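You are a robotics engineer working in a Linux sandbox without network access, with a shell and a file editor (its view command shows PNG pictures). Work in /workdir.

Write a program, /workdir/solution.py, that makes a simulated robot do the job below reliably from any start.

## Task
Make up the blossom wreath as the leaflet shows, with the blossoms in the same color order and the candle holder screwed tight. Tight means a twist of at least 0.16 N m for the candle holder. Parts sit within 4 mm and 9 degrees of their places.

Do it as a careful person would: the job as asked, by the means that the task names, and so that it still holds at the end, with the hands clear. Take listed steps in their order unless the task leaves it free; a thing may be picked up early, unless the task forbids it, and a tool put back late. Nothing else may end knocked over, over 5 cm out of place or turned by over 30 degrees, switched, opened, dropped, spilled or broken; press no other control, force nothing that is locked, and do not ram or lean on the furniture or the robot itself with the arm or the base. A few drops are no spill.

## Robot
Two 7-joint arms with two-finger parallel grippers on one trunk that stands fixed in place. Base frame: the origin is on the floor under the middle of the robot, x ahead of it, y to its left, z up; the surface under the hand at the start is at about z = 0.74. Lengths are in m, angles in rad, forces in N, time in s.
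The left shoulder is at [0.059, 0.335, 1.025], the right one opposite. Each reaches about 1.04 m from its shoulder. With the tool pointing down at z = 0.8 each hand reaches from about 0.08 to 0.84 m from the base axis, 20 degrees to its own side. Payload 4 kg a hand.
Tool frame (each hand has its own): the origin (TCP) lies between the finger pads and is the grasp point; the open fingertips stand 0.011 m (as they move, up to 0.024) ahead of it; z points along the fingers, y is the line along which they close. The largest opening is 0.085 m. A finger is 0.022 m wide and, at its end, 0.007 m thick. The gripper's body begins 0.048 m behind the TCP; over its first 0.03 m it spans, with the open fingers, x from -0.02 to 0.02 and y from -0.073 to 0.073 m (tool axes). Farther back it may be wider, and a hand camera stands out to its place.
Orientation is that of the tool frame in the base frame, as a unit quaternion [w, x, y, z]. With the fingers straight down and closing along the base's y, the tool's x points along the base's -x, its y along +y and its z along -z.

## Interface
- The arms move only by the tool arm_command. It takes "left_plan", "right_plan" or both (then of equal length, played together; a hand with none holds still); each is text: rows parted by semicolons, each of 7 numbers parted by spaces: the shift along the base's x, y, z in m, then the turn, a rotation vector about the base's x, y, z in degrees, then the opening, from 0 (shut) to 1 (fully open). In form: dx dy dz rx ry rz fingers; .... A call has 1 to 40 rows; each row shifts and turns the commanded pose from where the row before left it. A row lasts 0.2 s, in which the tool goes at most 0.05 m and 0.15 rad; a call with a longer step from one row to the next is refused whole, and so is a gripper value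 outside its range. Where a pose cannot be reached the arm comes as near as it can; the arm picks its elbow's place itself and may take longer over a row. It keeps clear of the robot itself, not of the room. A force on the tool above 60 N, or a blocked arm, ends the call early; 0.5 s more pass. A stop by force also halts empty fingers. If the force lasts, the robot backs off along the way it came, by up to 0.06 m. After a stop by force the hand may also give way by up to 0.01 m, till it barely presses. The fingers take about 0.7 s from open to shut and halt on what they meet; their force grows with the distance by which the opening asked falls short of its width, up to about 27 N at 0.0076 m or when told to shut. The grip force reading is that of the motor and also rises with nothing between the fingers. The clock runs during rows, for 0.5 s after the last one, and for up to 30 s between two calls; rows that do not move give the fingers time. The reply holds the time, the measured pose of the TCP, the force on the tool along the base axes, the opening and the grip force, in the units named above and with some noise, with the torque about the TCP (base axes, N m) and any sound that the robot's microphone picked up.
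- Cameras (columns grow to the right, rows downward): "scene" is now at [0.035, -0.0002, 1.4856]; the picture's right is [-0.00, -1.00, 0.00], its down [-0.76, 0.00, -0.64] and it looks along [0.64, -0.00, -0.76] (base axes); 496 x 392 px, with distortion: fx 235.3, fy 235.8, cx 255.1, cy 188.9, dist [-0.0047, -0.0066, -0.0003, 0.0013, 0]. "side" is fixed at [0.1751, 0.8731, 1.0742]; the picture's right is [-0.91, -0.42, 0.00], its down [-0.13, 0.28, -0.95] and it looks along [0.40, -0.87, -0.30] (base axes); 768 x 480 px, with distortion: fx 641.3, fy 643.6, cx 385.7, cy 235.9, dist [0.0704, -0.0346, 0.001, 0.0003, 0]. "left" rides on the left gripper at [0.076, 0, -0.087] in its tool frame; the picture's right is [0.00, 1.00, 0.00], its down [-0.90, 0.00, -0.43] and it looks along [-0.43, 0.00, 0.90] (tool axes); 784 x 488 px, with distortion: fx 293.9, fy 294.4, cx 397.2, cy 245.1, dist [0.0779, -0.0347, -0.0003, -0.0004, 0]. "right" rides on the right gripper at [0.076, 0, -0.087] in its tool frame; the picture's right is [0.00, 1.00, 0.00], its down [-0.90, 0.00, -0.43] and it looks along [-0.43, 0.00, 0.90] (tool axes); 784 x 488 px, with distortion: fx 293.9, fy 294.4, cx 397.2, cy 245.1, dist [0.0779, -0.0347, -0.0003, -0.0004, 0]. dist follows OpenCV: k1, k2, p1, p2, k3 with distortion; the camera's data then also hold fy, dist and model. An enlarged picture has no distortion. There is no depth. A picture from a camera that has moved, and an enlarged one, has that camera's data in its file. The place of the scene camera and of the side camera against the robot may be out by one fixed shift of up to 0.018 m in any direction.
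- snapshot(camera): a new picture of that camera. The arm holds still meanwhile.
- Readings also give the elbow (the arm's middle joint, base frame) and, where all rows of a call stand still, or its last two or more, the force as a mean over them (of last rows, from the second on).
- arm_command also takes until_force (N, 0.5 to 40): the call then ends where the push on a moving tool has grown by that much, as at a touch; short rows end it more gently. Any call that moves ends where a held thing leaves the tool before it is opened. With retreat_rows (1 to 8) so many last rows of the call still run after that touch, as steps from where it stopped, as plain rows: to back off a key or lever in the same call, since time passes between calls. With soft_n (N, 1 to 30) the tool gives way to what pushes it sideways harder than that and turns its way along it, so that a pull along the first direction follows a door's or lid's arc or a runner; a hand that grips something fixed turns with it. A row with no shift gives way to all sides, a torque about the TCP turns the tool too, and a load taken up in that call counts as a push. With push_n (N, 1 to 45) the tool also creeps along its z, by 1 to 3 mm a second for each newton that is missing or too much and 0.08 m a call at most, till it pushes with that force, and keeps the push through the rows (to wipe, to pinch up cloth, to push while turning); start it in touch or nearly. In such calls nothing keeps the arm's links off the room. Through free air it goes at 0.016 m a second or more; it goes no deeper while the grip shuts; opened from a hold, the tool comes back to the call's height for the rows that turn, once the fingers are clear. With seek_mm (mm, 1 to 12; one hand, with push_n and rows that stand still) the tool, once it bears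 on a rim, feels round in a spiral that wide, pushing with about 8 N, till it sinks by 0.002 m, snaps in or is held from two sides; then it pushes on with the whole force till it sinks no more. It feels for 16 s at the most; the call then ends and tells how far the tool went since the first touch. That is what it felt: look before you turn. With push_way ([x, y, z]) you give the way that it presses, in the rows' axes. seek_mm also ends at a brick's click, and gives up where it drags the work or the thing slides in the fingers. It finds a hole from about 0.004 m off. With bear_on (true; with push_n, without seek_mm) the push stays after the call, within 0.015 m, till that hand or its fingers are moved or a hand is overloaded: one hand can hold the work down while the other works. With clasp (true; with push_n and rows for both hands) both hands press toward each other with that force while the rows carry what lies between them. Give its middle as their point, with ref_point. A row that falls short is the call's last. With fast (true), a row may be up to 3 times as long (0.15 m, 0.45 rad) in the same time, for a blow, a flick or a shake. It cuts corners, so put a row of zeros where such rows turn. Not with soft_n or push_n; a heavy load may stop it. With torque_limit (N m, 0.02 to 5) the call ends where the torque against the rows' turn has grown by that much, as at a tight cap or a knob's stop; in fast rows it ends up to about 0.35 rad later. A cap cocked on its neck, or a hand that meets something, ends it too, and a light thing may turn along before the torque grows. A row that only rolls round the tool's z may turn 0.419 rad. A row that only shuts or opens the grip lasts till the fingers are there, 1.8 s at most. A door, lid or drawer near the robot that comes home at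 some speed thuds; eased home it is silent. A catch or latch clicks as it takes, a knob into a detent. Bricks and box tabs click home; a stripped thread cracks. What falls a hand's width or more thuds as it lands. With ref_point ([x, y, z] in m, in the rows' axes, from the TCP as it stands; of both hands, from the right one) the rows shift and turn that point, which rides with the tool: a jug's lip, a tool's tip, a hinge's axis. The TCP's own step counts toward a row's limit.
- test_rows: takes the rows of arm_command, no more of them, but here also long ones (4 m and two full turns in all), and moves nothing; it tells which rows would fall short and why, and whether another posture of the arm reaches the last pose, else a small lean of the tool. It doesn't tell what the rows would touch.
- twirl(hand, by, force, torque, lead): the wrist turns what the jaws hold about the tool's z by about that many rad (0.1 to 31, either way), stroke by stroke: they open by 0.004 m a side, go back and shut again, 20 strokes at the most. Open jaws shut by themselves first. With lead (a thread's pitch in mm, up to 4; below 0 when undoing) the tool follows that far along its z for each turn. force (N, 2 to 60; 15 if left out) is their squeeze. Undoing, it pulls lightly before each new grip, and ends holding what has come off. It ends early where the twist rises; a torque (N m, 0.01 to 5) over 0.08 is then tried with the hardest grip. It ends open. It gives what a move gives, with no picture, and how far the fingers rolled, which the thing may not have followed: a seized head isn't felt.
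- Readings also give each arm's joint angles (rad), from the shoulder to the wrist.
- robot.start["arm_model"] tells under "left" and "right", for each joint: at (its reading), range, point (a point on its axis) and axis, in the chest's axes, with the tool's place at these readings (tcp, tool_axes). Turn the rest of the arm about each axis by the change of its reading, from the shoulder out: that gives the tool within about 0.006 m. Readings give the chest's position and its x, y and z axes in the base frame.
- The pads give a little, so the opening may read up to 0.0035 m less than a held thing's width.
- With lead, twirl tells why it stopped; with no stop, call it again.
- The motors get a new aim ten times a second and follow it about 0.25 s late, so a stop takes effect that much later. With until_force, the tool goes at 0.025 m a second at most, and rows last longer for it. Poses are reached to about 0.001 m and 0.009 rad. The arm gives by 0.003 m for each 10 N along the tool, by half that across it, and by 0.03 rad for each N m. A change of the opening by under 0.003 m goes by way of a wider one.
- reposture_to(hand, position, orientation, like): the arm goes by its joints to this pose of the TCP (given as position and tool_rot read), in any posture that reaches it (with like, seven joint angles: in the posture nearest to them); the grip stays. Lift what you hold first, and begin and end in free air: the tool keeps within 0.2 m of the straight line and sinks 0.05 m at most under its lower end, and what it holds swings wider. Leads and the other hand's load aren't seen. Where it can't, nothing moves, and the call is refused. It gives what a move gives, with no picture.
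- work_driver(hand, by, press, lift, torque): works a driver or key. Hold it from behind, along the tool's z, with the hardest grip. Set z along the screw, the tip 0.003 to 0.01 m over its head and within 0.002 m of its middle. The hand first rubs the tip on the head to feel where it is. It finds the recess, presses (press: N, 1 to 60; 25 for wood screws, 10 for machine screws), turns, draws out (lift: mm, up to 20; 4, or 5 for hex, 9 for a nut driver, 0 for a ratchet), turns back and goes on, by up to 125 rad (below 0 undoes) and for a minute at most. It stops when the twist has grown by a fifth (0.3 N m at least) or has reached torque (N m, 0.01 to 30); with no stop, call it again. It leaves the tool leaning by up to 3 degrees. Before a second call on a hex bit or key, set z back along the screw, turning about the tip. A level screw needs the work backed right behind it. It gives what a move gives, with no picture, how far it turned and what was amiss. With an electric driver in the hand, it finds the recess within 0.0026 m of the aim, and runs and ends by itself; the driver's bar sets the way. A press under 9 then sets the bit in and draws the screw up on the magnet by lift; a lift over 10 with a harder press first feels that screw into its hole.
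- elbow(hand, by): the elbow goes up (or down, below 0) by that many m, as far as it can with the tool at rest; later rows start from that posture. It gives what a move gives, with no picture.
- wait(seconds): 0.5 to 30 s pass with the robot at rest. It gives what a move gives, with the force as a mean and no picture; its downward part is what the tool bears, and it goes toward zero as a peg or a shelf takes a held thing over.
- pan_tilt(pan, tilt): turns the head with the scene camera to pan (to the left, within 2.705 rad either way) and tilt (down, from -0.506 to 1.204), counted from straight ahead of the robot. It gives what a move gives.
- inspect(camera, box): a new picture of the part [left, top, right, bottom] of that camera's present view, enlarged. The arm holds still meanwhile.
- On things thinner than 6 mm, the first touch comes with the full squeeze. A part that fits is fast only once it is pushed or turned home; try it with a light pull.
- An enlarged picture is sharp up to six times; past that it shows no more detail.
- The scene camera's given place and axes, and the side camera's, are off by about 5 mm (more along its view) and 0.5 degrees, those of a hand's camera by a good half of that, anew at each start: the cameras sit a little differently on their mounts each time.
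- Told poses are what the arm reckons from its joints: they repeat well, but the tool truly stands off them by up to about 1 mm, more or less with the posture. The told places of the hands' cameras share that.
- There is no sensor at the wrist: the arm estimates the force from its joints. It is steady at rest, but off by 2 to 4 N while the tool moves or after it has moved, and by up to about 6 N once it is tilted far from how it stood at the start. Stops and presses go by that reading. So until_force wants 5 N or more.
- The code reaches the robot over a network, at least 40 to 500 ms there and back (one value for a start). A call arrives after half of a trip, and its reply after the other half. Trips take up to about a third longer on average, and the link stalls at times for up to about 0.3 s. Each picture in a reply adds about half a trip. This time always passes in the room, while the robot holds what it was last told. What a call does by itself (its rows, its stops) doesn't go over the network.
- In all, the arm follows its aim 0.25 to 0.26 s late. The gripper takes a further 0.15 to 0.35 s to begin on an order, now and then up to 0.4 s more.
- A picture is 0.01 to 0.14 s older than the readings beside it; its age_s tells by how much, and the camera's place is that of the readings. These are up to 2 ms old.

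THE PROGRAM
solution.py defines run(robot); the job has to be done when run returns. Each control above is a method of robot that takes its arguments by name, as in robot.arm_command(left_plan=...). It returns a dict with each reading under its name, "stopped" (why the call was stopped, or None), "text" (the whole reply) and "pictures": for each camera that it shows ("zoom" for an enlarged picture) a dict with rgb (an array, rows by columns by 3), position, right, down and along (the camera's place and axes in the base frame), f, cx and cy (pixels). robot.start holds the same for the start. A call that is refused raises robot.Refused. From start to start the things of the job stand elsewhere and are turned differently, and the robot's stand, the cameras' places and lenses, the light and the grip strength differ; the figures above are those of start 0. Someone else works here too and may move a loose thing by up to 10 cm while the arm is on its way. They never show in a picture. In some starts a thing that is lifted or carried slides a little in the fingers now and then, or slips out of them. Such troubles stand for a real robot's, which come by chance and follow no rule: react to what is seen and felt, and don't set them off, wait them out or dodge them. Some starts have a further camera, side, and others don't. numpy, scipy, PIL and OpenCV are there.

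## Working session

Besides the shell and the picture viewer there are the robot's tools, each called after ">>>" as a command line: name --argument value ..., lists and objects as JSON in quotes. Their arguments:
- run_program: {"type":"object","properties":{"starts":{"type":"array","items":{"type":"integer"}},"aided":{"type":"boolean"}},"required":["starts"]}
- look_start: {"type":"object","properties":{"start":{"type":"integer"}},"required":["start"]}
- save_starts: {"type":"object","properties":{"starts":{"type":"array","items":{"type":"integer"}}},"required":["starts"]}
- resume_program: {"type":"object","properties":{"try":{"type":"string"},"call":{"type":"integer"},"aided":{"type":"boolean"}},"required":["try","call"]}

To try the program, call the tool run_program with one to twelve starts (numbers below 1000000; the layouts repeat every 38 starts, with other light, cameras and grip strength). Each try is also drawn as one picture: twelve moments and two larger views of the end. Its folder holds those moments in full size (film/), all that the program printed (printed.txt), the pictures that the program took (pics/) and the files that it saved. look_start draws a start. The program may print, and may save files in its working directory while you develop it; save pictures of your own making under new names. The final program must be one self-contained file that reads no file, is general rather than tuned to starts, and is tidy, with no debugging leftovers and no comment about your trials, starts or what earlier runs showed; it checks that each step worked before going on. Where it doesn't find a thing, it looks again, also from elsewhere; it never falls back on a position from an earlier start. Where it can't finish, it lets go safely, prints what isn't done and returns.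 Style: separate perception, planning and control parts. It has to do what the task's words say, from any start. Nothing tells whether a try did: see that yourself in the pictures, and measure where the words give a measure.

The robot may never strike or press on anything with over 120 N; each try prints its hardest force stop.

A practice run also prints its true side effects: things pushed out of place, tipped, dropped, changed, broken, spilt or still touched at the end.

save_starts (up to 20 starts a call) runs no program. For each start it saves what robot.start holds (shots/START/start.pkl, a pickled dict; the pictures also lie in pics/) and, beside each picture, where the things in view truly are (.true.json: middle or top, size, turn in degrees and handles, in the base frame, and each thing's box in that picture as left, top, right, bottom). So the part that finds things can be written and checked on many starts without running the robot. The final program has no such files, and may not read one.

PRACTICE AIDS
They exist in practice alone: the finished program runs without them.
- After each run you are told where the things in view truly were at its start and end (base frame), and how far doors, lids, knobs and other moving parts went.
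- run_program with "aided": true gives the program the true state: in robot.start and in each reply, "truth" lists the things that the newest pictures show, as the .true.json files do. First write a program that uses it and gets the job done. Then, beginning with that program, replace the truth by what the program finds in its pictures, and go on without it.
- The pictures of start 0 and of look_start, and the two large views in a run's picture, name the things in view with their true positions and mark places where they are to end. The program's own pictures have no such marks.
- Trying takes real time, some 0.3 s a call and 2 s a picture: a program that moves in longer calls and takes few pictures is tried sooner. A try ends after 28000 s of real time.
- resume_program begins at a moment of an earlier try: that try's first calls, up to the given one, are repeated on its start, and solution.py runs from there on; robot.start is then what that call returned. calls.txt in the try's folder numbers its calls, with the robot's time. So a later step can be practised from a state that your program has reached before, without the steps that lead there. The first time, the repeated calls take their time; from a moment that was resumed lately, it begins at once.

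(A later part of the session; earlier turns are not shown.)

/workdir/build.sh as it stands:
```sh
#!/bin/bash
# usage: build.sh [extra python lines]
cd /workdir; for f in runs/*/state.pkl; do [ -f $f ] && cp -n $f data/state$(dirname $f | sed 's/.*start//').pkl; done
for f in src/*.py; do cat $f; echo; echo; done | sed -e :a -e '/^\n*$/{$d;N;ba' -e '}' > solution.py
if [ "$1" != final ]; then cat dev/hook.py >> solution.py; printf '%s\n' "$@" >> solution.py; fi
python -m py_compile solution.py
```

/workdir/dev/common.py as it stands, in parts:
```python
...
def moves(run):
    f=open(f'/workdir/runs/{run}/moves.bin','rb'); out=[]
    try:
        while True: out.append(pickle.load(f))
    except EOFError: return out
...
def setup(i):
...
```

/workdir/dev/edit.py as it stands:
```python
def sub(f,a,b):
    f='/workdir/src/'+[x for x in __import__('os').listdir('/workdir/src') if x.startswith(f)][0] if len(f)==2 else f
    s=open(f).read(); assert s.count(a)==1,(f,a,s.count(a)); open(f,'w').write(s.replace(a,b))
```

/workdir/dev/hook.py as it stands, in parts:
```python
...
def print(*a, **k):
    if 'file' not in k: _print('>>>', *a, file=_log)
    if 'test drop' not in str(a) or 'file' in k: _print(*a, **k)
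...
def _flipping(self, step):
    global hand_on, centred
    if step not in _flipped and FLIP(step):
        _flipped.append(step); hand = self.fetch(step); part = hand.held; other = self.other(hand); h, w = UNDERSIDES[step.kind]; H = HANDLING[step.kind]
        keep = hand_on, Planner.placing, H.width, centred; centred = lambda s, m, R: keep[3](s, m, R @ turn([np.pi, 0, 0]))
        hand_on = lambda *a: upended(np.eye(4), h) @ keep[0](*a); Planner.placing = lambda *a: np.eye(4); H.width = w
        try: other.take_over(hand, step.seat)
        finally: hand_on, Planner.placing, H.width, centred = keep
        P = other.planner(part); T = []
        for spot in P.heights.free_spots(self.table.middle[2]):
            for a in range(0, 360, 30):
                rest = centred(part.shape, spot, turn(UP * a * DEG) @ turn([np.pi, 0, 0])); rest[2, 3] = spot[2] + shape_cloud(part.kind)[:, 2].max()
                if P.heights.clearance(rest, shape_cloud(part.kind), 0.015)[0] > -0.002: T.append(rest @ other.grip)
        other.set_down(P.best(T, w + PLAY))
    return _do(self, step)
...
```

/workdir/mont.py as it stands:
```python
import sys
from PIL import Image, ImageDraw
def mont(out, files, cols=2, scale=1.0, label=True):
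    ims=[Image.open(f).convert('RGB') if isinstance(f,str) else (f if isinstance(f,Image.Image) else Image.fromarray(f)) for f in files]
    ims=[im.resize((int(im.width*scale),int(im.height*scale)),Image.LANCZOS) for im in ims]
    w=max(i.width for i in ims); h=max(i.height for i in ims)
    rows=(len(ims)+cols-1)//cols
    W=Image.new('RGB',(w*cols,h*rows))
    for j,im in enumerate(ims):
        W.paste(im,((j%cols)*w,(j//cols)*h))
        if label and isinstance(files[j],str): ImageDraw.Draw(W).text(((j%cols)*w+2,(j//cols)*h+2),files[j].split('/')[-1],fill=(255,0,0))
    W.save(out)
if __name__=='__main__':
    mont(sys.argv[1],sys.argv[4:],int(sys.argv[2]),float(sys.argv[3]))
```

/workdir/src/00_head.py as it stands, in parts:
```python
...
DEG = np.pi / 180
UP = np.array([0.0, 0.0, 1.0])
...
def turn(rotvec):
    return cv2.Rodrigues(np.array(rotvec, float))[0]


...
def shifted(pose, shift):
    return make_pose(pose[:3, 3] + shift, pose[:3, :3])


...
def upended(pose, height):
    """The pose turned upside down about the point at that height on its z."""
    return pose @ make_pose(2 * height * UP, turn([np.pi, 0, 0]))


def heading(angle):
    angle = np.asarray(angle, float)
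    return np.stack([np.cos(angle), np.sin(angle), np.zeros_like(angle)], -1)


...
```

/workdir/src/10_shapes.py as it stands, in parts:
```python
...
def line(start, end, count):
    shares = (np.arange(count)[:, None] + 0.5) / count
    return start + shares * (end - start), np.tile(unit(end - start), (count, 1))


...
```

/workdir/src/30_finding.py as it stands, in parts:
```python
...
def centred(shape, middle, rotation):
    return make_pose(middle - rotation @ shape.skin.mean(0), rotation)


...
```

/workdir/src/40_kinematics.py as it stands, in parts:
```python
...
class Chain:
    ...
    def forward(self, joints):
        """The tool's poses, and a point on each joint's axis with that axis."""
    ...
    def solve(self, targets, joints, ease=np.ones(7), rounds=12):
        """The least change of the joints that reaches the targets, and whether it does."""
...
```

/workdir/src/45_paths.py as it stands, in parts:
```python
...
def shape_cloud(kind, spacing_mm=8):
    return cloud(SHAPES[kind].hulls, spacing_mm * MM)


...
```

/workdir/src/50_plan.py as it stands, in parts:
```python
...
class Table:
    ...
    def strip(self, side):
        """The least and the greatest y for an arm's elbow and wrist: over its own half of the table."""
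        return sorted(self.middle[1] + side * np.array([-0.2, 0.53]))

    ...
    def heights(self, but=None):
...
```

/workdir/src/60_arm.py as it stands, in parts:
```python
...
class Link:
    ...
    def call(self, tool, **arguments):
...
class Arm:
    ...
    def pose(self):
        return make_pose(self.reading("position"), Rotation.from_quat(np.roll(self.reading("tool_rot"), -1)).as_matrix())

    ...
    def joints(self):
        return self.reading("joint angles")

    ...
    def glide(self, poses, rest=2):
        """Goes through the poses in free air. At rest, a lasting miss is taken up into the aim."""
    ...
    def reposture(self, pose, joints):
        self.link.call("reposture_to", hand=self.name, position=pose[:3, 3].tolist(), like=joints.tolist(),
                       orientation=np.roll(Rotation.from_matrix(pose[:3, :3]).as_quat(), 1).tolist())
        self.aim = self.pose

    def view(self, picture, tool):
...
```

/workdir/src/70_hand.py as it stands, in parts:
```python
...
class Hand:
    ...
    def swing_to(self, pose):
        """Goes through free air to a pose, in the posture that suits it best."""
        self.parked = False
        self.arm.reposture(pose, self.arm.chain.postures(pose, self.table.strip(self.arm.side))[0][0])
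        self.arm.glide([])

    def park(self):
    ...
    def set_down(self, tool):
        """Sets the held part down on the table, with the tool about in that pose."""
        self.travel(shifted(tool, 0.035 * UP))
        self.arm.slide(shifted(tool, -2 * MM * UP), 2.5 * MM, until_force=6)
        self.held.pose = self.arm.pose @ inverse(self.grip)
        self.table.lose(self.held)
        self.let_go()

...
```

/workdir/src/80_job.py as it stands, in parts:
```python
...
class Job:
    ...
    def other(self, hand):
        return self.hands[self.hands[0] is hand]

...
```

View /workdir/runs/029_start8/film.png

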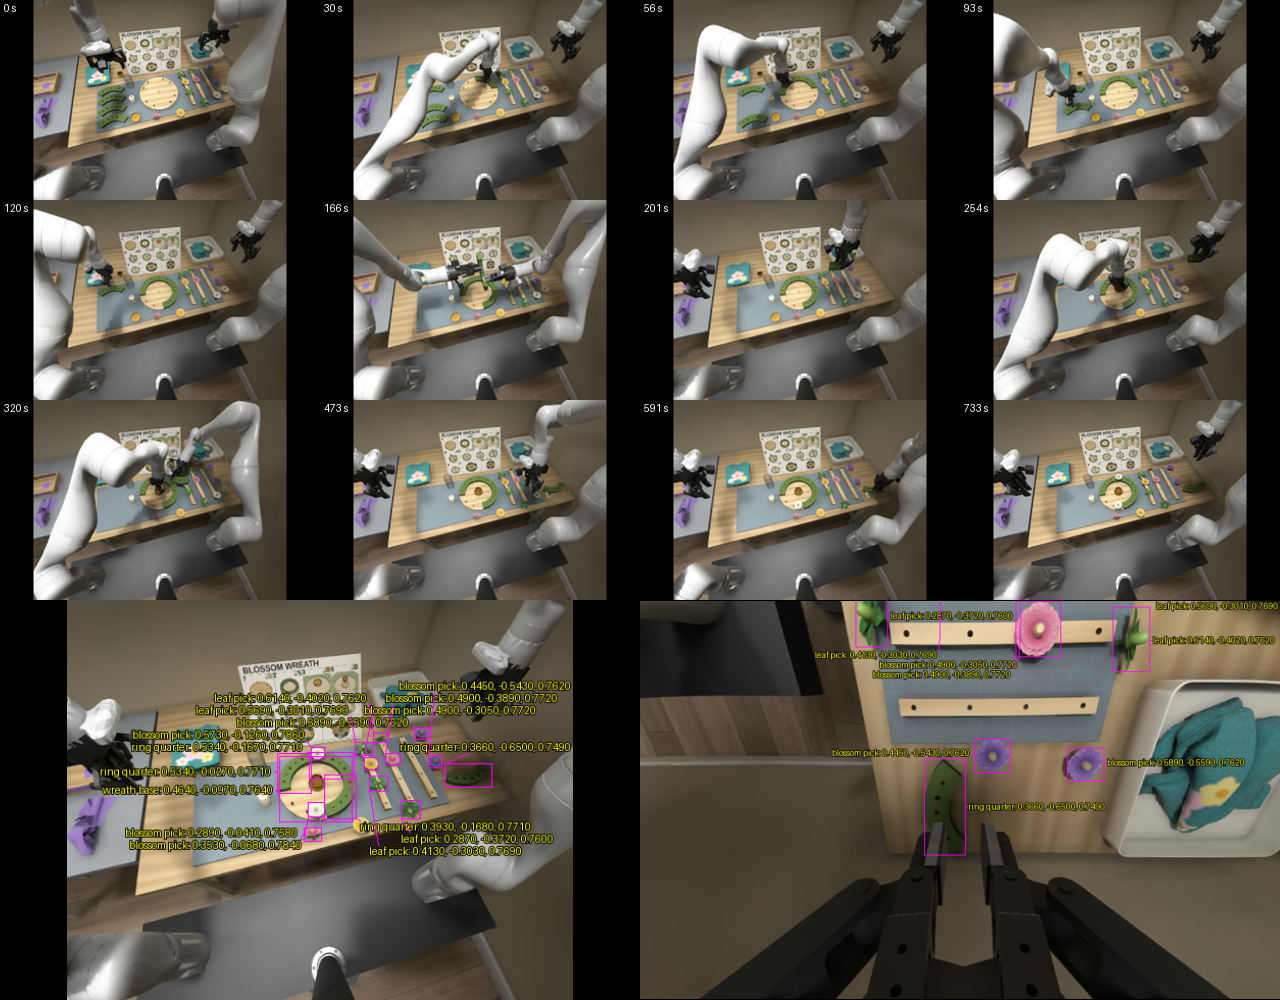

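```bash
cd /workdir && grep -h reposture runs/029_start8/calls.txt | head -3 | cut -c1-400; cat > dev/t.py <<'E'
exec(open('/workdir/dev/common.py').read())
for run in ('028_start2','029_start8'):
    ms=moves(run); T,A=setup(int(run.split('start')[1]))
    for k,m in enumerate(ms):
        if m[1]=='reposture_to':
            h=m[3]; prev=[x for x in ms[:k] if x[3]==h][-1]; j0=np.array(prev[4][h+'_joint angles']); j1=np.array(m[4][h+'_joint angles']); ch=A[h=='right'].chain
            P=ch.forward(np.linspace(j0,j1,30))[0][:,:3,3]
            print(run,m[0],h,j0.round(2),j1.round(2),np.round(m[2]['like'],2),'sink',round(min(P[0,2],P[-1,2])-P[:,2].min(),3),'dev',cdist(P,np.linspace(P[0],P[-1],50)).min(1).max().round(3))
E
python dev/t.py
```

```text
67 143.8 s reposture_to
70 156.9 s reposture_to
106 241.0 s reposture_to
028_start2 167 right [-0.52  0.2  -0.9   1.72  0.16  1.3   1.17] [-0.16  0.76 -0.04  1.97 -1.26  1.6   1.61] [-0.13  0.76  0.    1.98 -1.27  1.62  1.62] sink 0.009 dev 0.099
028_start2 170 left [-0.28  0.1  -0.18  1.75  0.02  1.29  1.68] [-0.22  0.78  0.01  2.13 -1.35  1.63  1.53] [-0.23  0.78  0.    2.14 -1.35  1.62  1.53] sink 0.029 dev 0.086
028_start2 242 left [ 0.74  0.19  0.32  1.65 -0.06  1.31  1.16] [ 0.08  0.76 -0.02  1.98 -1.48  1.51  1.63] [ 0.1   0.75  0.    1.99 -1.48  1.52  1.63] sink 0.037 dev 0.112
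028_start2 245 right [-0.26  0.15  0.16  1.69 -0.03  1.3   2.  ] [-0.44  0.81  0.02  2.02 -1.14  1.72 -1.76] [-0.46  0.81  0.    2.03 -1.13  1.71 -1.76] sink 0.043 dev 0.073
028_start2 286 right [ 0.13  0.12 -0.11  1.74  0.01  1.29  1.33] [-0.16  0.78  0.    2.14 -1.42  1.61 -0.22] [-0.16  0.78  0.    2.14 -1.42  1.61 -0.22] sink 0.03 dev 0.115
028_start2 289 left [ 0.04  0.09  0.18  1.76 -0.02  1.29  1.71] [-0.26  0.79 -0.01  2.1  -1.31  1.63  1.59] [-0.26  0.79  0.    2.11 -1.32  1.64  1.59] sink 0.038 dev 0.089
029_start8 67 left [ 0.65  0.25  0.07  1.56 -0.02  1.33  1.  ] [ 0.3   0.78  0.02  2.04 -1.84  1.49 -0.84] [ 0.29  0.78  0.    2.04 -1.84  1.48 -0.84] sink 0.033 dev 0.153
029_start8 70 right [-0.23  0.2   0.35  1.62 -0.08  1.32  2.17] [-0.58  0.85  0.02  1.99 -0.97  1.71 -1.37] [-0.59  0.85  0.    1.99 -0.96  1.7  -1.38] sink 0.036 dev 0.064
029_start8 114 left [ 0.51  0.26 -0.11  1.55  0.03  1.34  0.94] [ 0.26  0.78 -0.03  2.11 -1.84  1.48  0.02] [ 0.28  0.78  0.    2.11 -1.84  1.5   0.02] sink 0.024 dev 0.157
029_start8 137 left [ 0.75  0.26  0.21  1.56 -0.06  1.34  1.04] [ 0.27  0.79 -0.02  2.11 -1.84  1.49  0.37] [ 0.29  0.78  0.    2.11 -1.85  1.5   0.37] sink 0.029 dev 0.149
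029_start8 194 right [-0.06  0.1  -0.17  1.75  0.02  1.3   1.46] [ 0.13  0.09  0.04  1.76 -0.    1.29 -1.65] [ 0.08  0.09  0.    1.76 -0.    1.29 -1.65] sink 0.0 dev 0.0
029_start8 204 left [ 0.34  0.28 -0.34  1.55  0.09  1.34  0.89] [ 0.6   0.25  0.01  1.56 -0.    1.33 -2.16] [ 0.59  0.25  0.    1.56 -0.    1.33 -2.16] sink 0.001 dev 0.001
029_start8 265 right [-0.26  0.1  -0.37  1.75  0.04  1.29  1.45] [-0.26  0.65  0.01  1.9  -1.06  1.6  -1.16] [-0.26  0.65  0.    1.9  -1.06  1.59 -1.16] sink 0.016 dev 0.065
029_start8 268 left [-0.75  0.17 -0.9   1.74  0.14  1.3   1.39] [-0.09  0.78 -0.01  2.15 -1.49  1.58 -0.3 ] [-0.08  0.78  0.    2.15 -1.5   1.59 -0.3 ] sink 0.006 dev 0.108
```

```bash
cd /workdir && sed -n '60,68p;262,319p' runs/029_start8/log.txt | cut -c1-170
```

```text
#32 t65.3 l 19  p[351.  225.2 847.9] F[-1.4  0.7 -1.8] o56.2 g0 
   sight_lying #33 green quarter sup 0.83 d[-0.3  0.8  0.4  0.  -0.5  0.1] tilt 0.3 at [351.  226.1 747.5]  0.1s
      true [338. 225.] foot 748 tilt 0 yaw 0.0
#34 t67.1 l 5  p[350.8 226.7 803.4] F[-1.4  0.3 -0.5] o56.2 g0 
#35 t69.2 l 8 {'until_force': 9} p[350.4 226.7 773.1] F[-1.5  0.3  0.1] o56.2 g0 
#36 t70.8 l 2  p[350.7 226.4 773.3] F[-1.   1.3 -0.9] o31.1 g0 
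#37 t72.4 l 2  p[350.7 226.4 773.2] F[-1.4  1.3 -0.8] o56.2 g0 
#38 t74.3 l 7  p[350.  226.8 847.7] F[-0.8  1.9 -0.3] o56.2 g0 
>>> Trying to seat the green quarter: the fingers did not get round the green quarter
      true [353. -68.] foot 762 tilt 0 yaw 180.0
#236 t589.2 r 30  p[ 320.  -591.9  870.7] F[ 1.   2.3 -0.7] o18.9 g0 
   sight_lying #237 white blossom sup 0.71 d[-0.2  0.4 -1.  -0.2  0.3 -0. ] tilt 152.3 at [ 319.8 -583.8  779.7]  0.3s
      true [ 322. -574.] foot 726 tilt 152 yaw -128.0
#238 t591.1 r 5  p[ 319.4 -588.   824.8] F[0.5 1.4 2.2] o18.9 g0 
#239 t593.3 r 8 {'until_force': 9} p[ 319.3 -587.8  794.4] F[-0.5  1.6  0.6] o18.9 g0 
#240 t594.8 r 2  p[ 319.4 -587.7  794.4] F[-0.5  1.5  0.3] o5.9 g41 
#241 t596.0 r 3  p[ 319.  -587.3  816.9] F[ 1.7  1.4 -1.8] o5.9 g41 
#242 t597.7 r 4  p[ 319.5 -587.1  829.4] F[0.9 1.1 0.3] o5.9 g41 
#243 t601.3 r 15 {'until_force': 6} p[ 319.4 -587.8  794.4] F[0.3 1.4 4.7] o5.9 g41 
#244 t603.4 r 2  p[ 319.4 -587.8  794.5] F[ 0.7  1.1 -0.4] o18.9 g0 
#245 t605.4 r 7  p[ 318.2 -588.8  866.5] F[ 2.4  2.  -0.8] o18.9 g0 
>>> Trying to seat the white blossom: the white blossom can't be passed from hand to hand
#246 t611.5 r 26  p[ 434.  -495.8  991.2] F[ 1.4  1.3 -0.5] o18.9 g0 
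#248 t613.6 r 5  p[ 331.6 -500.2  985.3] F[ 1.6  2.  -1.1] o18.9 g0 
#250 t615.5 r 5  p[ 375.9 -576.   961.4] F[ 1.1  2.4 -0.2] o18.9 g0 
   find #251 3 views 21s [('white blossom', (151, [321.0, -569.0, 752.0], np.float64(0.63)))]
#252 t637.2 r 5  p[ 434.3 -494.8  992.9] F[ 1.   0.5 -0.3] o18.9 g0 
#254 t639.2 r 5  p[ 330.9 -499.3  985.7] F[ 1.8  1.1 -1. ] o18.9 g0 
#256 t641.1 r 5  p[ 375.4 -575.5  962. ] F[ 1.9  1.4 -0.9] o18.9 g0 
   find #257 3 views 17s [('white blossom', (151, [320.0, -570.0, 751.0], np.float64(0.51)))]
#258 t664.4 r 27  p[ 295.6 -595.5  867.7] F[ 1.3  2.5 -0.8] o18.9 g0 
   sight_lying #259 white blossom sup 0.65 d[ 0.5  0.9 -0.1 -0.2  0.3 -0.4] tilt 151.4 at [ 312.7 -581.7  779.5]  0.2s
      true [ 318. -573.] foot 730 tilt 151 yaw -122.0
#260 t666.2 r 5  p[ 304.4 -589.1  823. ] F[1.4 2.3 0.5] o18.9 g0 
#261 t668.4 r 8 {'until_force': 9} p[ 308.8 -585.2  793.8] F[ 1.3  1.4 -0.5] o18.9 g0 
#262 t670.0 r 2  p[ 309.5 -585.4  793.9] F[ 1.1  1.5 -0.9] o5.6 g41 
#263 t671.1 r 3  p[ 309.4 -585.3  815.5] F[ 2.7  0.8 -1.4] o5.6 g41 
#264 t679.4 r 28  p[ 399.  -300.7 1048.5] F[ 1.5  0.9 -1.6] o5.6 g41 
#265 t689.6 r reposture_to  p[ 421.5 -146.9 1020. ] F[ 2.6  0.3 -0.6] o5.6 g41 
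#266 t690.6 r 2  p[ 421.4 -146.8 1020.2] F[ 2.6  0.4 -0.6] o5.6 g41 
   sight_held #267 white blossom sup 0.65 d[-0.3  0.4 -0.2 -0.1  0.6 -0.3] tilt 90.3 at [ 419.8 -132.1 1018.1]  0.2s
      true [ 420. -111.] foot 982 tilt 90 yaw -180.0
#268 t696.5 l reposture_to  p[ 419.7   47.6 1017. ] F[-2.1  1.1 -1.4] o55.9 g0 
#269 t697.5 l 2  p[ 419.9   48.1 1016.9] F[-1.5 -0.3 -0.5] o55.9 g0 
#270 t699.0 l 4  p[ 420.1    2.4 1017.7] F[ 0.   0.4 -0.8] o25.9 g0 
   sight_lying #271 white blossom sup 0.77 d[-0.3 -0.6 -0.1  0.3  0.1  0.6] tilt 90.0 at [ 419.5 -132.8 1018.1]  0.2s
      true [ 420. -111.] foot 982 tilt 90 yaw -180.0
#272 t700.9 l 5  p[ 418.9  -43.3 1018.4] F[-1.1 -0.7 -1.9] o25.9 g0 
#273 t703.0 l 8 {'until_force': 9} p[ 419.1  -73.3 1018.4] F[-1.1  0.7 -1. ] o25.9 g0 
#274 t704.6 l 2  p[ 419.3  -73.  1018.2] F[-1.5  1.1  0.6] o11.8 g42 
#275 t706.0 r 2  p[ 421.4 -146.9 1020.1] F[ 3.1  0.1 -0.2] o18.9 g0 
#276 t708.1 r 8  p[ 434.7 -218.  1038.9] F[ 2.6  0.7 -0.7] o18.9 g0 
#277 t714.5 r 28  p[ 400.9 -520.4 1048.1] F[2.  1.9 0.4] o18.9 g0 
#278 t719.9 l 22  p[ 517.5 -104.7  876. ] F[-0.6  3.1  0.3] o11.8 g43 
   sight_held #279 white blossom sup 0.80 d[ 0.3 -0.1  0.3 -0.1  0.1  0.3] tilt 0.5 at [ 517.5 -105.   816.6]  0.1s
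      true [ 518. -106.] foot 818 tilt 0 yaw 15.0
   sight_fixed #280  sup 0.59 d[ 0.1  1.3 -0.   0.  -0.   0.3] tilt 0.0 at [463.3 -95.8 761.4]  0.1s
      true [464. -97.] foot 748 tilt 0 yaw -90.0
#281 t722.3 l 7  p[ 572.  -124.6  858.9] F[-1.4  2.1  1.2] o11.8 g43 
#282 t723.5 l 3  p[ 572.9 -124.9  842. ] F[-1.3  2.   0.1] o11.8 g42 
#283 t726.0 l 10 {'until_force': 9} p[ 572.5 -125.   822.2] F[-1.6  2.1  5.3] o11.8 g43 
#284 t727.8 l 2  p[ 572.4 -125.   822.2] F[0.1 1.1 0.5] o25.5 g0 
#285 t730.0 l 8  p[ 572.5 -124.9  893. ] F[-1.9  0.5  0.3] o25.5 g0 
   sight_lying #286 white blossom sup 0.78 d[-0.2 -1.1 -0.7 -0.5  0.3 -0.1] tilt 0.6 at [ 572.9 -125.6  762.7]  0.1s
      true [ 573. -126.] foot 764 tilt 0 yaw 15.0
#287 t733.5 l 12  p[ 398.8  321.3 1048. ] F[ 0.1  2.6 -0.7] o25.5 g0 
>>> Not done: green quarter
```

```bash
cd /workdir && cat > dev/t2.py <<'E'
exec(open('dev/edit.py').read())
sub('70','''        self.arm.reposture(pose, self.arm.chain.postures(pose, self.table.strip(self.arm.side))[0][0])
        self.arm.glide([])
''','''        self.arm.reposture(pose, self.arm.chain.postures(pose, self.table.strip(self.arm.side))[0][0])
''')
sub('60','''        self.link.call("reposture_to", hand=self.name, position=pose[:3, 3].tolist(), like=joints.tolist(),
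                       orientation=np.roll(Rotation.from_matrix(pose[:3, :3]).as_quat(), 1).tolist())
        self.aim = self.pose
''','''        """Goes by the joints to a pose in a given posture, in stages that keep the tool near the straight line."""
        postures = np.linspace(self.joints, joints, 4)[1:]
        stages = self.chain.forward(postures)[0]
        stages[:, :3, 3] = np.linspace(self.aim, pose, 4)[1:, :3, 3]
        for stage, posture in zip(stages, self.chain.solve(stages, postures)[0]):
            self.link.call("reposture_to", hand=self.name, position=stage[:3, 3].tolist(), like=posture.tolist(),
                           orientation=np.roll(Rotation.from_matrix(stage[:3, :3]).as_quat(), 1).tolist())
            self.aim = self.pose
''')
s=open('dev/hook.py').read(); a=s.index("        for spot in P.heights.free_spots"); b=s.index("        other.set_down(P.best")
s=s[:a]+'''        if step.kind == 'quarter': T = [upended(self.table.base @ shifted(step.seat, -0.8 * step.seat[:3, 3] + 0.0 * UP), h) @ other.grip]; T = [shifted(T[0], 0.018 * UP)]
        else:
            for b in range(0, 360, 45):
                for a in range(0, 360, 30):
                    spot = self.table.base[:3, 3] + 0.058 * heading(b * DEG); rest = centred(part.shape, spot, turn(UP * a * DEG) @ turn([np.pi, 0, 0])); rest[2, 3] = spot[2] + shape_cloud(part.kind)[:, 2].max() + 0.001; T.append(rest @ other.grip)
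'''+s[b:]
open('dev/hook.py','w').write(s)
E
python dev/t2.py; ./build.sh "KEEP=lambda s:(_F.extend([s[3],s[4],s[5]]),s[:6])[1]" "_F=[]" "FLIP=lambda s:s in _F"
```

```text
(no output)
```

>>> run_program --starts '[8,2]' --aided true

```text
start 8: the program ran to its end; ended at 780 s after 290 calls; force stops 0; side effects: none; picture: runs/030_start8/film.png
truly, at the start (base frame, m): wreath base middle [0.465, -0.1, 0.764], turned -90.0 degrees; ring quarter middle [0.338, 0.225, 0.757], turned 0.0 degrees; ring quarter middle [0.414, 0.225, 0.757], turned 0.0 degrees; ring quarter middle [0.49, 0.225, 0.757], turned 0.0 degrees; ring quarter middle [0.566, 0.225, 0.757], turned 0.0 degrees; blossom pick middle [0.289, -0.041, 0.758], turned -97.0 degrees; leaf pick middle [0.302, -0.376, 0.767], turned -170.0 degrees; blossom pick middle [0.365, -0.561, 0.762], turned -131.0 degrees; blossom pick middle [0.589, -0.559, 0.762], turned -37.0 degrees; leaf pick middle [0.413, -0.304, 0.769], turned 26.0 degrees; blossom pick middle [0.49, -0.305, 0.772], turned 55.0 degrees; blossom pick middle [0.49, -0.39, 0.772], turned 84.0 degrees; leaf pick middle [0.569, -0.302, 0.769], turned 113.0 degrees; blossom pick middle [0.33, -0.475, 0.772], turned 142.0 degrees; blossom pick middle [0.445, -0.543, 0.762], turned -83.0 degrees; leaf pick middle [0.596, -0.401, 0.768], turned -100.0 degrees
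truly, at the end (base frame, m): wreath base middle [0.466, -0.099, 0.764], turned -90.0 degrees; ring quarter middle [0.394, -0.17, 0.771], turned -135.0 degrees; ring quarter middle [0.536, -0.028, 0.771], turned 45.0 degrees; ring quarter middle [0.536, -0.171, 0.771], turned -45.0 degrees; ring quarter middle [0.395, -0.029, 0.771], turned 135.0 degrees; blossom pick middle [0.289, -0.041, 0.758], turned -97.0 degrees; leaf pick middle [0.302, -0.376, 0.767], turned -170.0 degrees; blossom pick middle [0.365, -0.561, 0.762], turned -131.0 degrees; blossom pick middle [0.589, -0.559, 0.762], turned -37.0 degrees; leaf pick middle [0.413, -0.304, 0.769], turned 26.0 degrees; blossom pick middle [0.49, -0.305, 0.772], turned 55.0 degrees; blossom pick middle [0.49, -0.39, 0.772], turned 84.0 degrees; leaf pick middle [0.569, -0.302, 0.769], turned 113.0 degrees; blossom pick middle [0.33, -0.475, 0.772], turned 142.0 degrees; blossom pick middle [0.445, -0.543, 0.762], turned -83.0 degrees; leaf pick middle [0.596, -0.401, 0.768], turned -100.0 degrees
The wreath is made up.

start 2: the program ran to its end; ended at 822 s after 299 calls; force stops 0; side effects: none; picture: runs/030_start2/film.png
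truly, at the start (base frame, m): wreath base middle [0.515, -0.05, 0.764], turned -90.0 degrees; ring quarter middle [0.352, 0.319, 0.757], turned -18.0 degrees; ring quarter middle [0.464, 0.275, 0.757], turned 0.0 degrees; ring quarter middle [0.54, 0.275, 0.757], turned 0.0 degrees; ring quarter middle [0.616, 0.275, 0.757], turned 0.0 degrees; blossom pick middle [0.332, -0.188, 0.762], turned -113.0 degrees; leaf pick middle [0.332, -0.319, 0.759], turned 104.0 degrees; blossom pick middle [0.46, -0.425, 0.772], turned -32.0 degrees; blossom pick middle [0.649, -0.356, 0.77], turned 91.0 degrees; leaf pick middle [0.393, -0.514, 0.759], turned -176.0 degrees; blossom pick middle [0.324, -0.087, 0.762], turned 166.0 degrees; blossom pick middle [0.54, -0.34, 0.772], turned 84.0 degrees; leaf pick middle [0.651, -0.44, 0.767], turned -70.0 degrees; blossom pick middle [0.38, -0.425, 0.772], turned 142.0 degrees; blossom pick middle [0.54, -0.425, 0.772], turned 171.0 degrees; leaf pick middle [0.558, -0.516, 0.759], turned -94.0 degrees
truly, at the end (base frame, m): wreath base middle [0.515, -0.049, 0.764], turned -90.0 degrees; ring quarter middle [0.444, 0.022, 0.771], turned 135.0 degrees; ring quarter middle [0.585, 0.022, 0.771], turned 45.0 degrees; ring quarter middle [0.586, -0.12, 0.771], turned -45.0 degrees; ring quarter middle [0.444, -0.12, 0.771], turned -135.0 degrees; blossom pick middle [0.332, -0.188, 0.762], turned -113.0 degrees; leaf pick middle [0.332, -0.319, 0.759], turned 104.0 degrees; blossom pick middle [0.46, -0.425, 0.772], turned -32.0 degrees; blossom pick middle [0.649, -0.356, 0.77], turned 91.0 degrees; leaf pick middle [0.393, -0.514, 0.759], turned -176.0 degrees; blossom pick middle [0.324, -0.087, 0.762], turned 166.0 degrees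; blossom pick middle [0.54, -0.34, 0.772], turned 84.0 degrees; leaf pick middle [0.651, -0.44, 0.767], turned -70.0 degrees; blossom pick middle [0.38, -0.425, 0.772], turned 142.0 degrees; blossom pick middle [0.54, -0.425, 0.772], turned 171.0 degrees; leaf pick middle [0.558, -0.516, 0.759], turned -94.0 degrees
Trying to seat the brass holder: the brass holder did not go in
The wreath is made up.
```

```bash
cd /workdir && for r in 8 2; do grep ">>>\|find\|sight_.* brass\|twirl\|tilt \(8\|9\|17\)[0-9]" runs/030_start$r/log.txt | grep -v true | cut -c1-150; echo; done
```

```text
   sight_held #57 green quarter sup 0.68 d[-0.9 -0.6 -0.7 -0.   0.9 -0. ] tilt 90.0 at [ 426.5 -118.5 1010.4]  0.8s
   sight_lying #62 green quarter sup 0.70 d[ 0.3 -0.7  1.  -0.5 -0.4 -0.7] tilt 90.5 at [ 426.8 -119.2 1011.5]  0.2s
   find #79 3 views 8s [('green quarter', None)]
   find #108 14 views 31s [('green quarter', (151, [457.0, -90.0, 777.0], np.float64(0.8)))]
   find #115 3 views 17s [('green quarter', (151, [457.0, -90.0, 776.0], np.float64(0.66)))]
   sight_held #127 green quarter sup 0.63 d[-0.2  0.2 -1.7 -0.8  1.3  0.6] tilt 91.1 at [ 429.4 -118.5 1012.8]  1.9s
   sight_lying #132 green quarter sup 0.72 d[-0.4  0.8 -0.4  0.3  0.4  0.5] tilt 90.7 at [ 429.  -117.6 1012.4]  0.2s
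   sight_lying #149 brass dish sup 0.65 d[-0.2  0.1  0.9  0.  -0.3 -0. ] tilt 0.6 at [321.7  87.3 748.1]  0.2s
   sight_held #158 brass dish sup 0.80 d[ 0.3 -0.4 -1.2  0.8  0.   0.2] tilt 89.0 at [ 420.6 -106.1 1016.5]  0.2s
   sight_lying #163 brass dish sup 0.65 d[ 0.5  1.1  1.   3.2 -0.  -2.1] tilt 85.9 at [ 421.1 -105.  1017.5]  0.2s
   find #180 3 views 1s [('brass dish', (175, [521.0, -98.0, 766.0], np.float64(0.6)))]
   sight_lying #182 brass dish sup 0.67 d[ 0.2 -0.6  1.1 -1.9 -3.6 -0. ] tilt 178.8 at [522.  -98.3 773. ]  0.3s
   sight_held #191 brass dish sup 0.64 d[ 0.2  0.2 -1.8 -3.7 -0.5 -0.8] tilt 86.4 at [ 420.   -93.8 1015.7]  0.2s
   sight_lying #196 brass dish sup 0.58 d[ 0.3 -0.5  1.2  2.5 -0.1 -0.6] tilt 88.9 at [ 420.3  -94.3 1016.8]  0.2s
   sight_held #204 brass dish sup 0.62 d[ 0.   0.1 -0.7 -0.3 -0.1 -0. ] tilt 0.3 at [408.7 -79.2 811.6]  0.2s
   sight_lying #211 brass dish sup 0.58 d[ 0.4 -0.1  0.3 -0.2  0.4 -0. ] tilt 0.5 at [ 465.4 -100.2  761.7]  0.2s
   sight_lying #214 brass holder sup 0.77 d[-0.1 -0.4  1.5 -0.3  0.3 -0. ] tilt 0.0 at [698.6 151.8 740.4]  0.1s
   sight_held #224 brass holder sup 0.72 d[ 0.2 -0.6 -0.4 -0.  -0.   0.1] tilt 90.0 at [ 420.  -124.8 1017.4]  0.2s
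   sight_lying #229 brass holder sup 0.71 d[ 0.2 -0.9  0.9 -0.3  0.1  0.5] tilt 90.3 at [ 420.1 -125.7 1018.3]  0.1s
   find #245 3 views 1s [('brass holder', (178, [466.0, -157.0, 770.0], np.float64(0.66)))]
   sight_lying #247 brass holder sup 0.77 d[ 0.1  0.4  0.  -1.2  0.4  0. ] tilt 179.5 at [ 465.6 -157.2  794.2]  0.2s
   sight_held #256 brass holder sup 0.60 d[-0.  -0.8 -0.1  0.2 -0.   1. ] tilt 89.7 at [ 420.2 -124.5 1017.1]  0.2s
   sight_lying #261 brass holder sup 0.66 d[-0.3  0.6  0.4 -0.4 -0.  -1.2] tilt 90.1 at [ 419.8 -123.9 1017.5]  0.2s
   sight_held #269 brass holder sup 0.74 d[ 0.7 -0.5 -0.  -0.2  0.1 -0. ] tilt 0.1 at [409.7 -51.5 809.3]  0.2s
   sight_lying #276 brass holder sup 0.70 d[-0.3 -0.3  0.6 -0.2  0.5 -0. ] tilt 0.5 at [464.8 -99.2 768.1]  0.1s
#282 t716.0 l twirl {'by': 31.0, 'torque': 0.26, 'lead': np.float64(1.0)} p[465.1 -99.3 805.8] F[0.1 3.3 0.2] o62.2 g0 fingers rolled: 15.533 | stroke
#283 t754.8 l twirl {'by': 31.0, 'torque': 0.26, 'lead': np.float64(1.0)} p[ 465.  -100.3  806.9] F[-0.4  2.   0.8] o62.2 g0 fingers rolled: 3.595 | s
#284 t767.5 l twirl {'by': 2.0, 'torque': 0.26, 'lead': np.float64(1.0)} p[464.9 -99.8 807.1] F[-1.8  2.5  0.4] o60.7 g0 fingers rolled: 0.017 | strok
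   sight_lying #289 brass holder sup 0.70 d[ 0.4 -0.3 -2.   0.1 -0.4  0. ] tilt 0.1 at [465.1 -99.5 766. ]  0.2s
>>> The wreath is made up.

   sight_held #57 green quarter sup 0.79 d[ 0.3 -0.1 -0.1  0.   0.1  0.1] tilt 90.1 at [ 430.7  -67.6 1018.2]  0.1s
   sight_lying #62 green quarter sup 0.67 d[-0.3 -0.2 -0.9 -0.3  0.2  0. ] tilt 90.4 at [ 430.4  -67.8 1017.2]  0.2s
   find #79 3 views 8s [('green quarter', None)]
   find #108 14 views 26s [('green quarter', (150, [507.0, -42.0, 778.0], np.float64(0.83)))]
   find #115 3 views 16s [('green quarter', (150, [506.0, -41.0, 777.0], np.float64(0.73)))]
   sight_held #126 green quarter sup 0.61 d[-0.2  0.  -0.6 -0.1 -0.1 -0.2] tilt 89.9 at [ 427.5  -31.1 1010.1]  2.1s
   sight_lying #131 green quarter sup 0.76 d[ 0.4  0.8  0.2  0.1 -0.3  0.4] tilt 90.0 at [ 427.8  -30.3 1010.3]  0.1s
   sight_lying #149 brass dish sup 0.59 d[-0.2 -0.1 -0.2  0.4 -0.9  0. ] tilt 0.6 at [341.  141.  748.1]  0.2s
   sight_held #158 brass dish sup 0.62 d[ 0.5 -0.7  0.1 -0.2 -0.   1. ] tilt 90.5 at [ 420.2  -56.5 1018.2]  0.2s
   sight_lying #163 brass dish sup 0.69 d[ 0.2  0.9 -1.1  1.8  0.1 -2.6] tilt 88.7 at [ 420.3  -55.6 1017.2]  0.3s
   find #180 3 views 1s [('brass dish', (177, [573.0, -48.0, 767.0], np.float64(0.57)))]
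   sight_lying #182 brass dish sup 0.67 d[-0.1 -1.   0.1  1.6 -1.7  0.1] tilt 176.5 at [572.6 -49.2 772.3]  0.4s
   sight_held #191 brass dish sup 0.56 d[ 0.   1.1  0.1 -0.6 -0.1  0.8] tilt 89.6 at [ 419.9  -42.3 1017.8]  0.2s
   sight_lying #196 brass dish sup 0.57 d[-0.5 -0.4 -0.5 -1.5  0.   2.1] tilt 88.1 at [ 419.4  -42.7 1017.3]  0.2s
   sight_held #204 brass dish sup 0.73 d[ 0.3  0.7 -1.  -0.  -0.1 -0. ] tilt 0.3 at [553.6  15.4 811.9]  0.1s
   sight_lying #211 brass dish sup 0.60 d[ 0.   0.5  0.5  0.5 -0.5 -0. ] tilt 0.7 at [515.6 -49.4 762.7]  0.2s
   sight_lying #214 brass holder sup 0.54 d[ 0.4 -0.3  0.4 -0.1 -0.6  0. ] tilt 0.4 at [457.9 136.9 749.2]  0.2s
   sight_held #223 brass holder sup 0.63 d[ 0.  -0.   0.1 -0.3 -0.1  0.7] tilt 90.3 at [ 420.2  -72.9 1017.6]  0.2s
   sight_lying #228 brass holder sup 0.78 d[ 0.5  0.2 -0.2 -0.7  0.  -0.4] tilt 91.0 at [ 420.7  -72.7 1017.4]  0.1s
   find #245 3 views 1s [('brass holder', (178, [573.0, -50.0, 771.0], np.float64(0.67)))]
   sight_lying #248 brass holder sup 0.79 d[ 0.2 -0.5  0.3  1.9 -0.1 -0. ] tilt 179.5 at [573.6 -49.5 794.9]  0.2s
   sight_held #257 brass holder sup 0.65 d[ 0.3 -1.  -0.8  0.6  0.   0.2] tilt 89.3 at [ 420.   -74.6 1016.7]  0.2s
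   sight_lying #262 brass holder sup 0.39 d[-1.3  1.   1.7 -1.5 -0.3 -1.8] tilt 90.9 at [ 418.7  -73.6 1018.4]  0.2s
   sight_held #270 brass holder sup 0.50 d[ 0.4  0.3 -0.  -0.3  0.   0. ] tilt 0.3 at [574.5  -1.5 810.8]  1.1s
>>> Trying to seat the brass holder: the brass holder did not go in
   sight_held #278 brass holder sup 0.55 d[ 0.3  0.1 -0.1  0.  -0.3 -0.2] tilt 0.3 at [562.1 -12.  809.6]  1.1s
   sight_lying #285 brass holder sup 0.53 d[-0.9  0.3  0.1 -0.3  0.2  0. ] tilt 0.3 at [515.  -49.3 768.3]  0.1s
#291 t754.7 l twirl {'by': 31.0, 'torque': 0.26, 'lead': np.float64(1.0)} p[514.8 -49.3 803. ] F[0.2 0.  0. ] o60.9 g0 fingers rolled: 13.963 | stroke
#292 t795.9 l twirl {'by': 31.0, 'torque': 0.26, 'lead': np.float64(1.0)} p[514.2 -49.8 802.1] F[ 0.2 -0.3  0.7] o60.9 g0 fingers rolled: 5.166 | stro
#293 t808.5 l twirl {'by': 2.0, 'torque': 0.26, 'lead': np.float64(1.0)} p[514.  -49.6 801.9] F[-0.5 -0.3 -0.1] o60.9 g0 fingers rolled: 0.017 | strok
   sight_lying #298 brass holder sup 0.55 d[-0.5  0.4 -2.6 -0.2 -0.2 -0. ] tilt 0.5 at [514.5 -48.9 765.7]  0.2s
>>> The wreath is made up.
```

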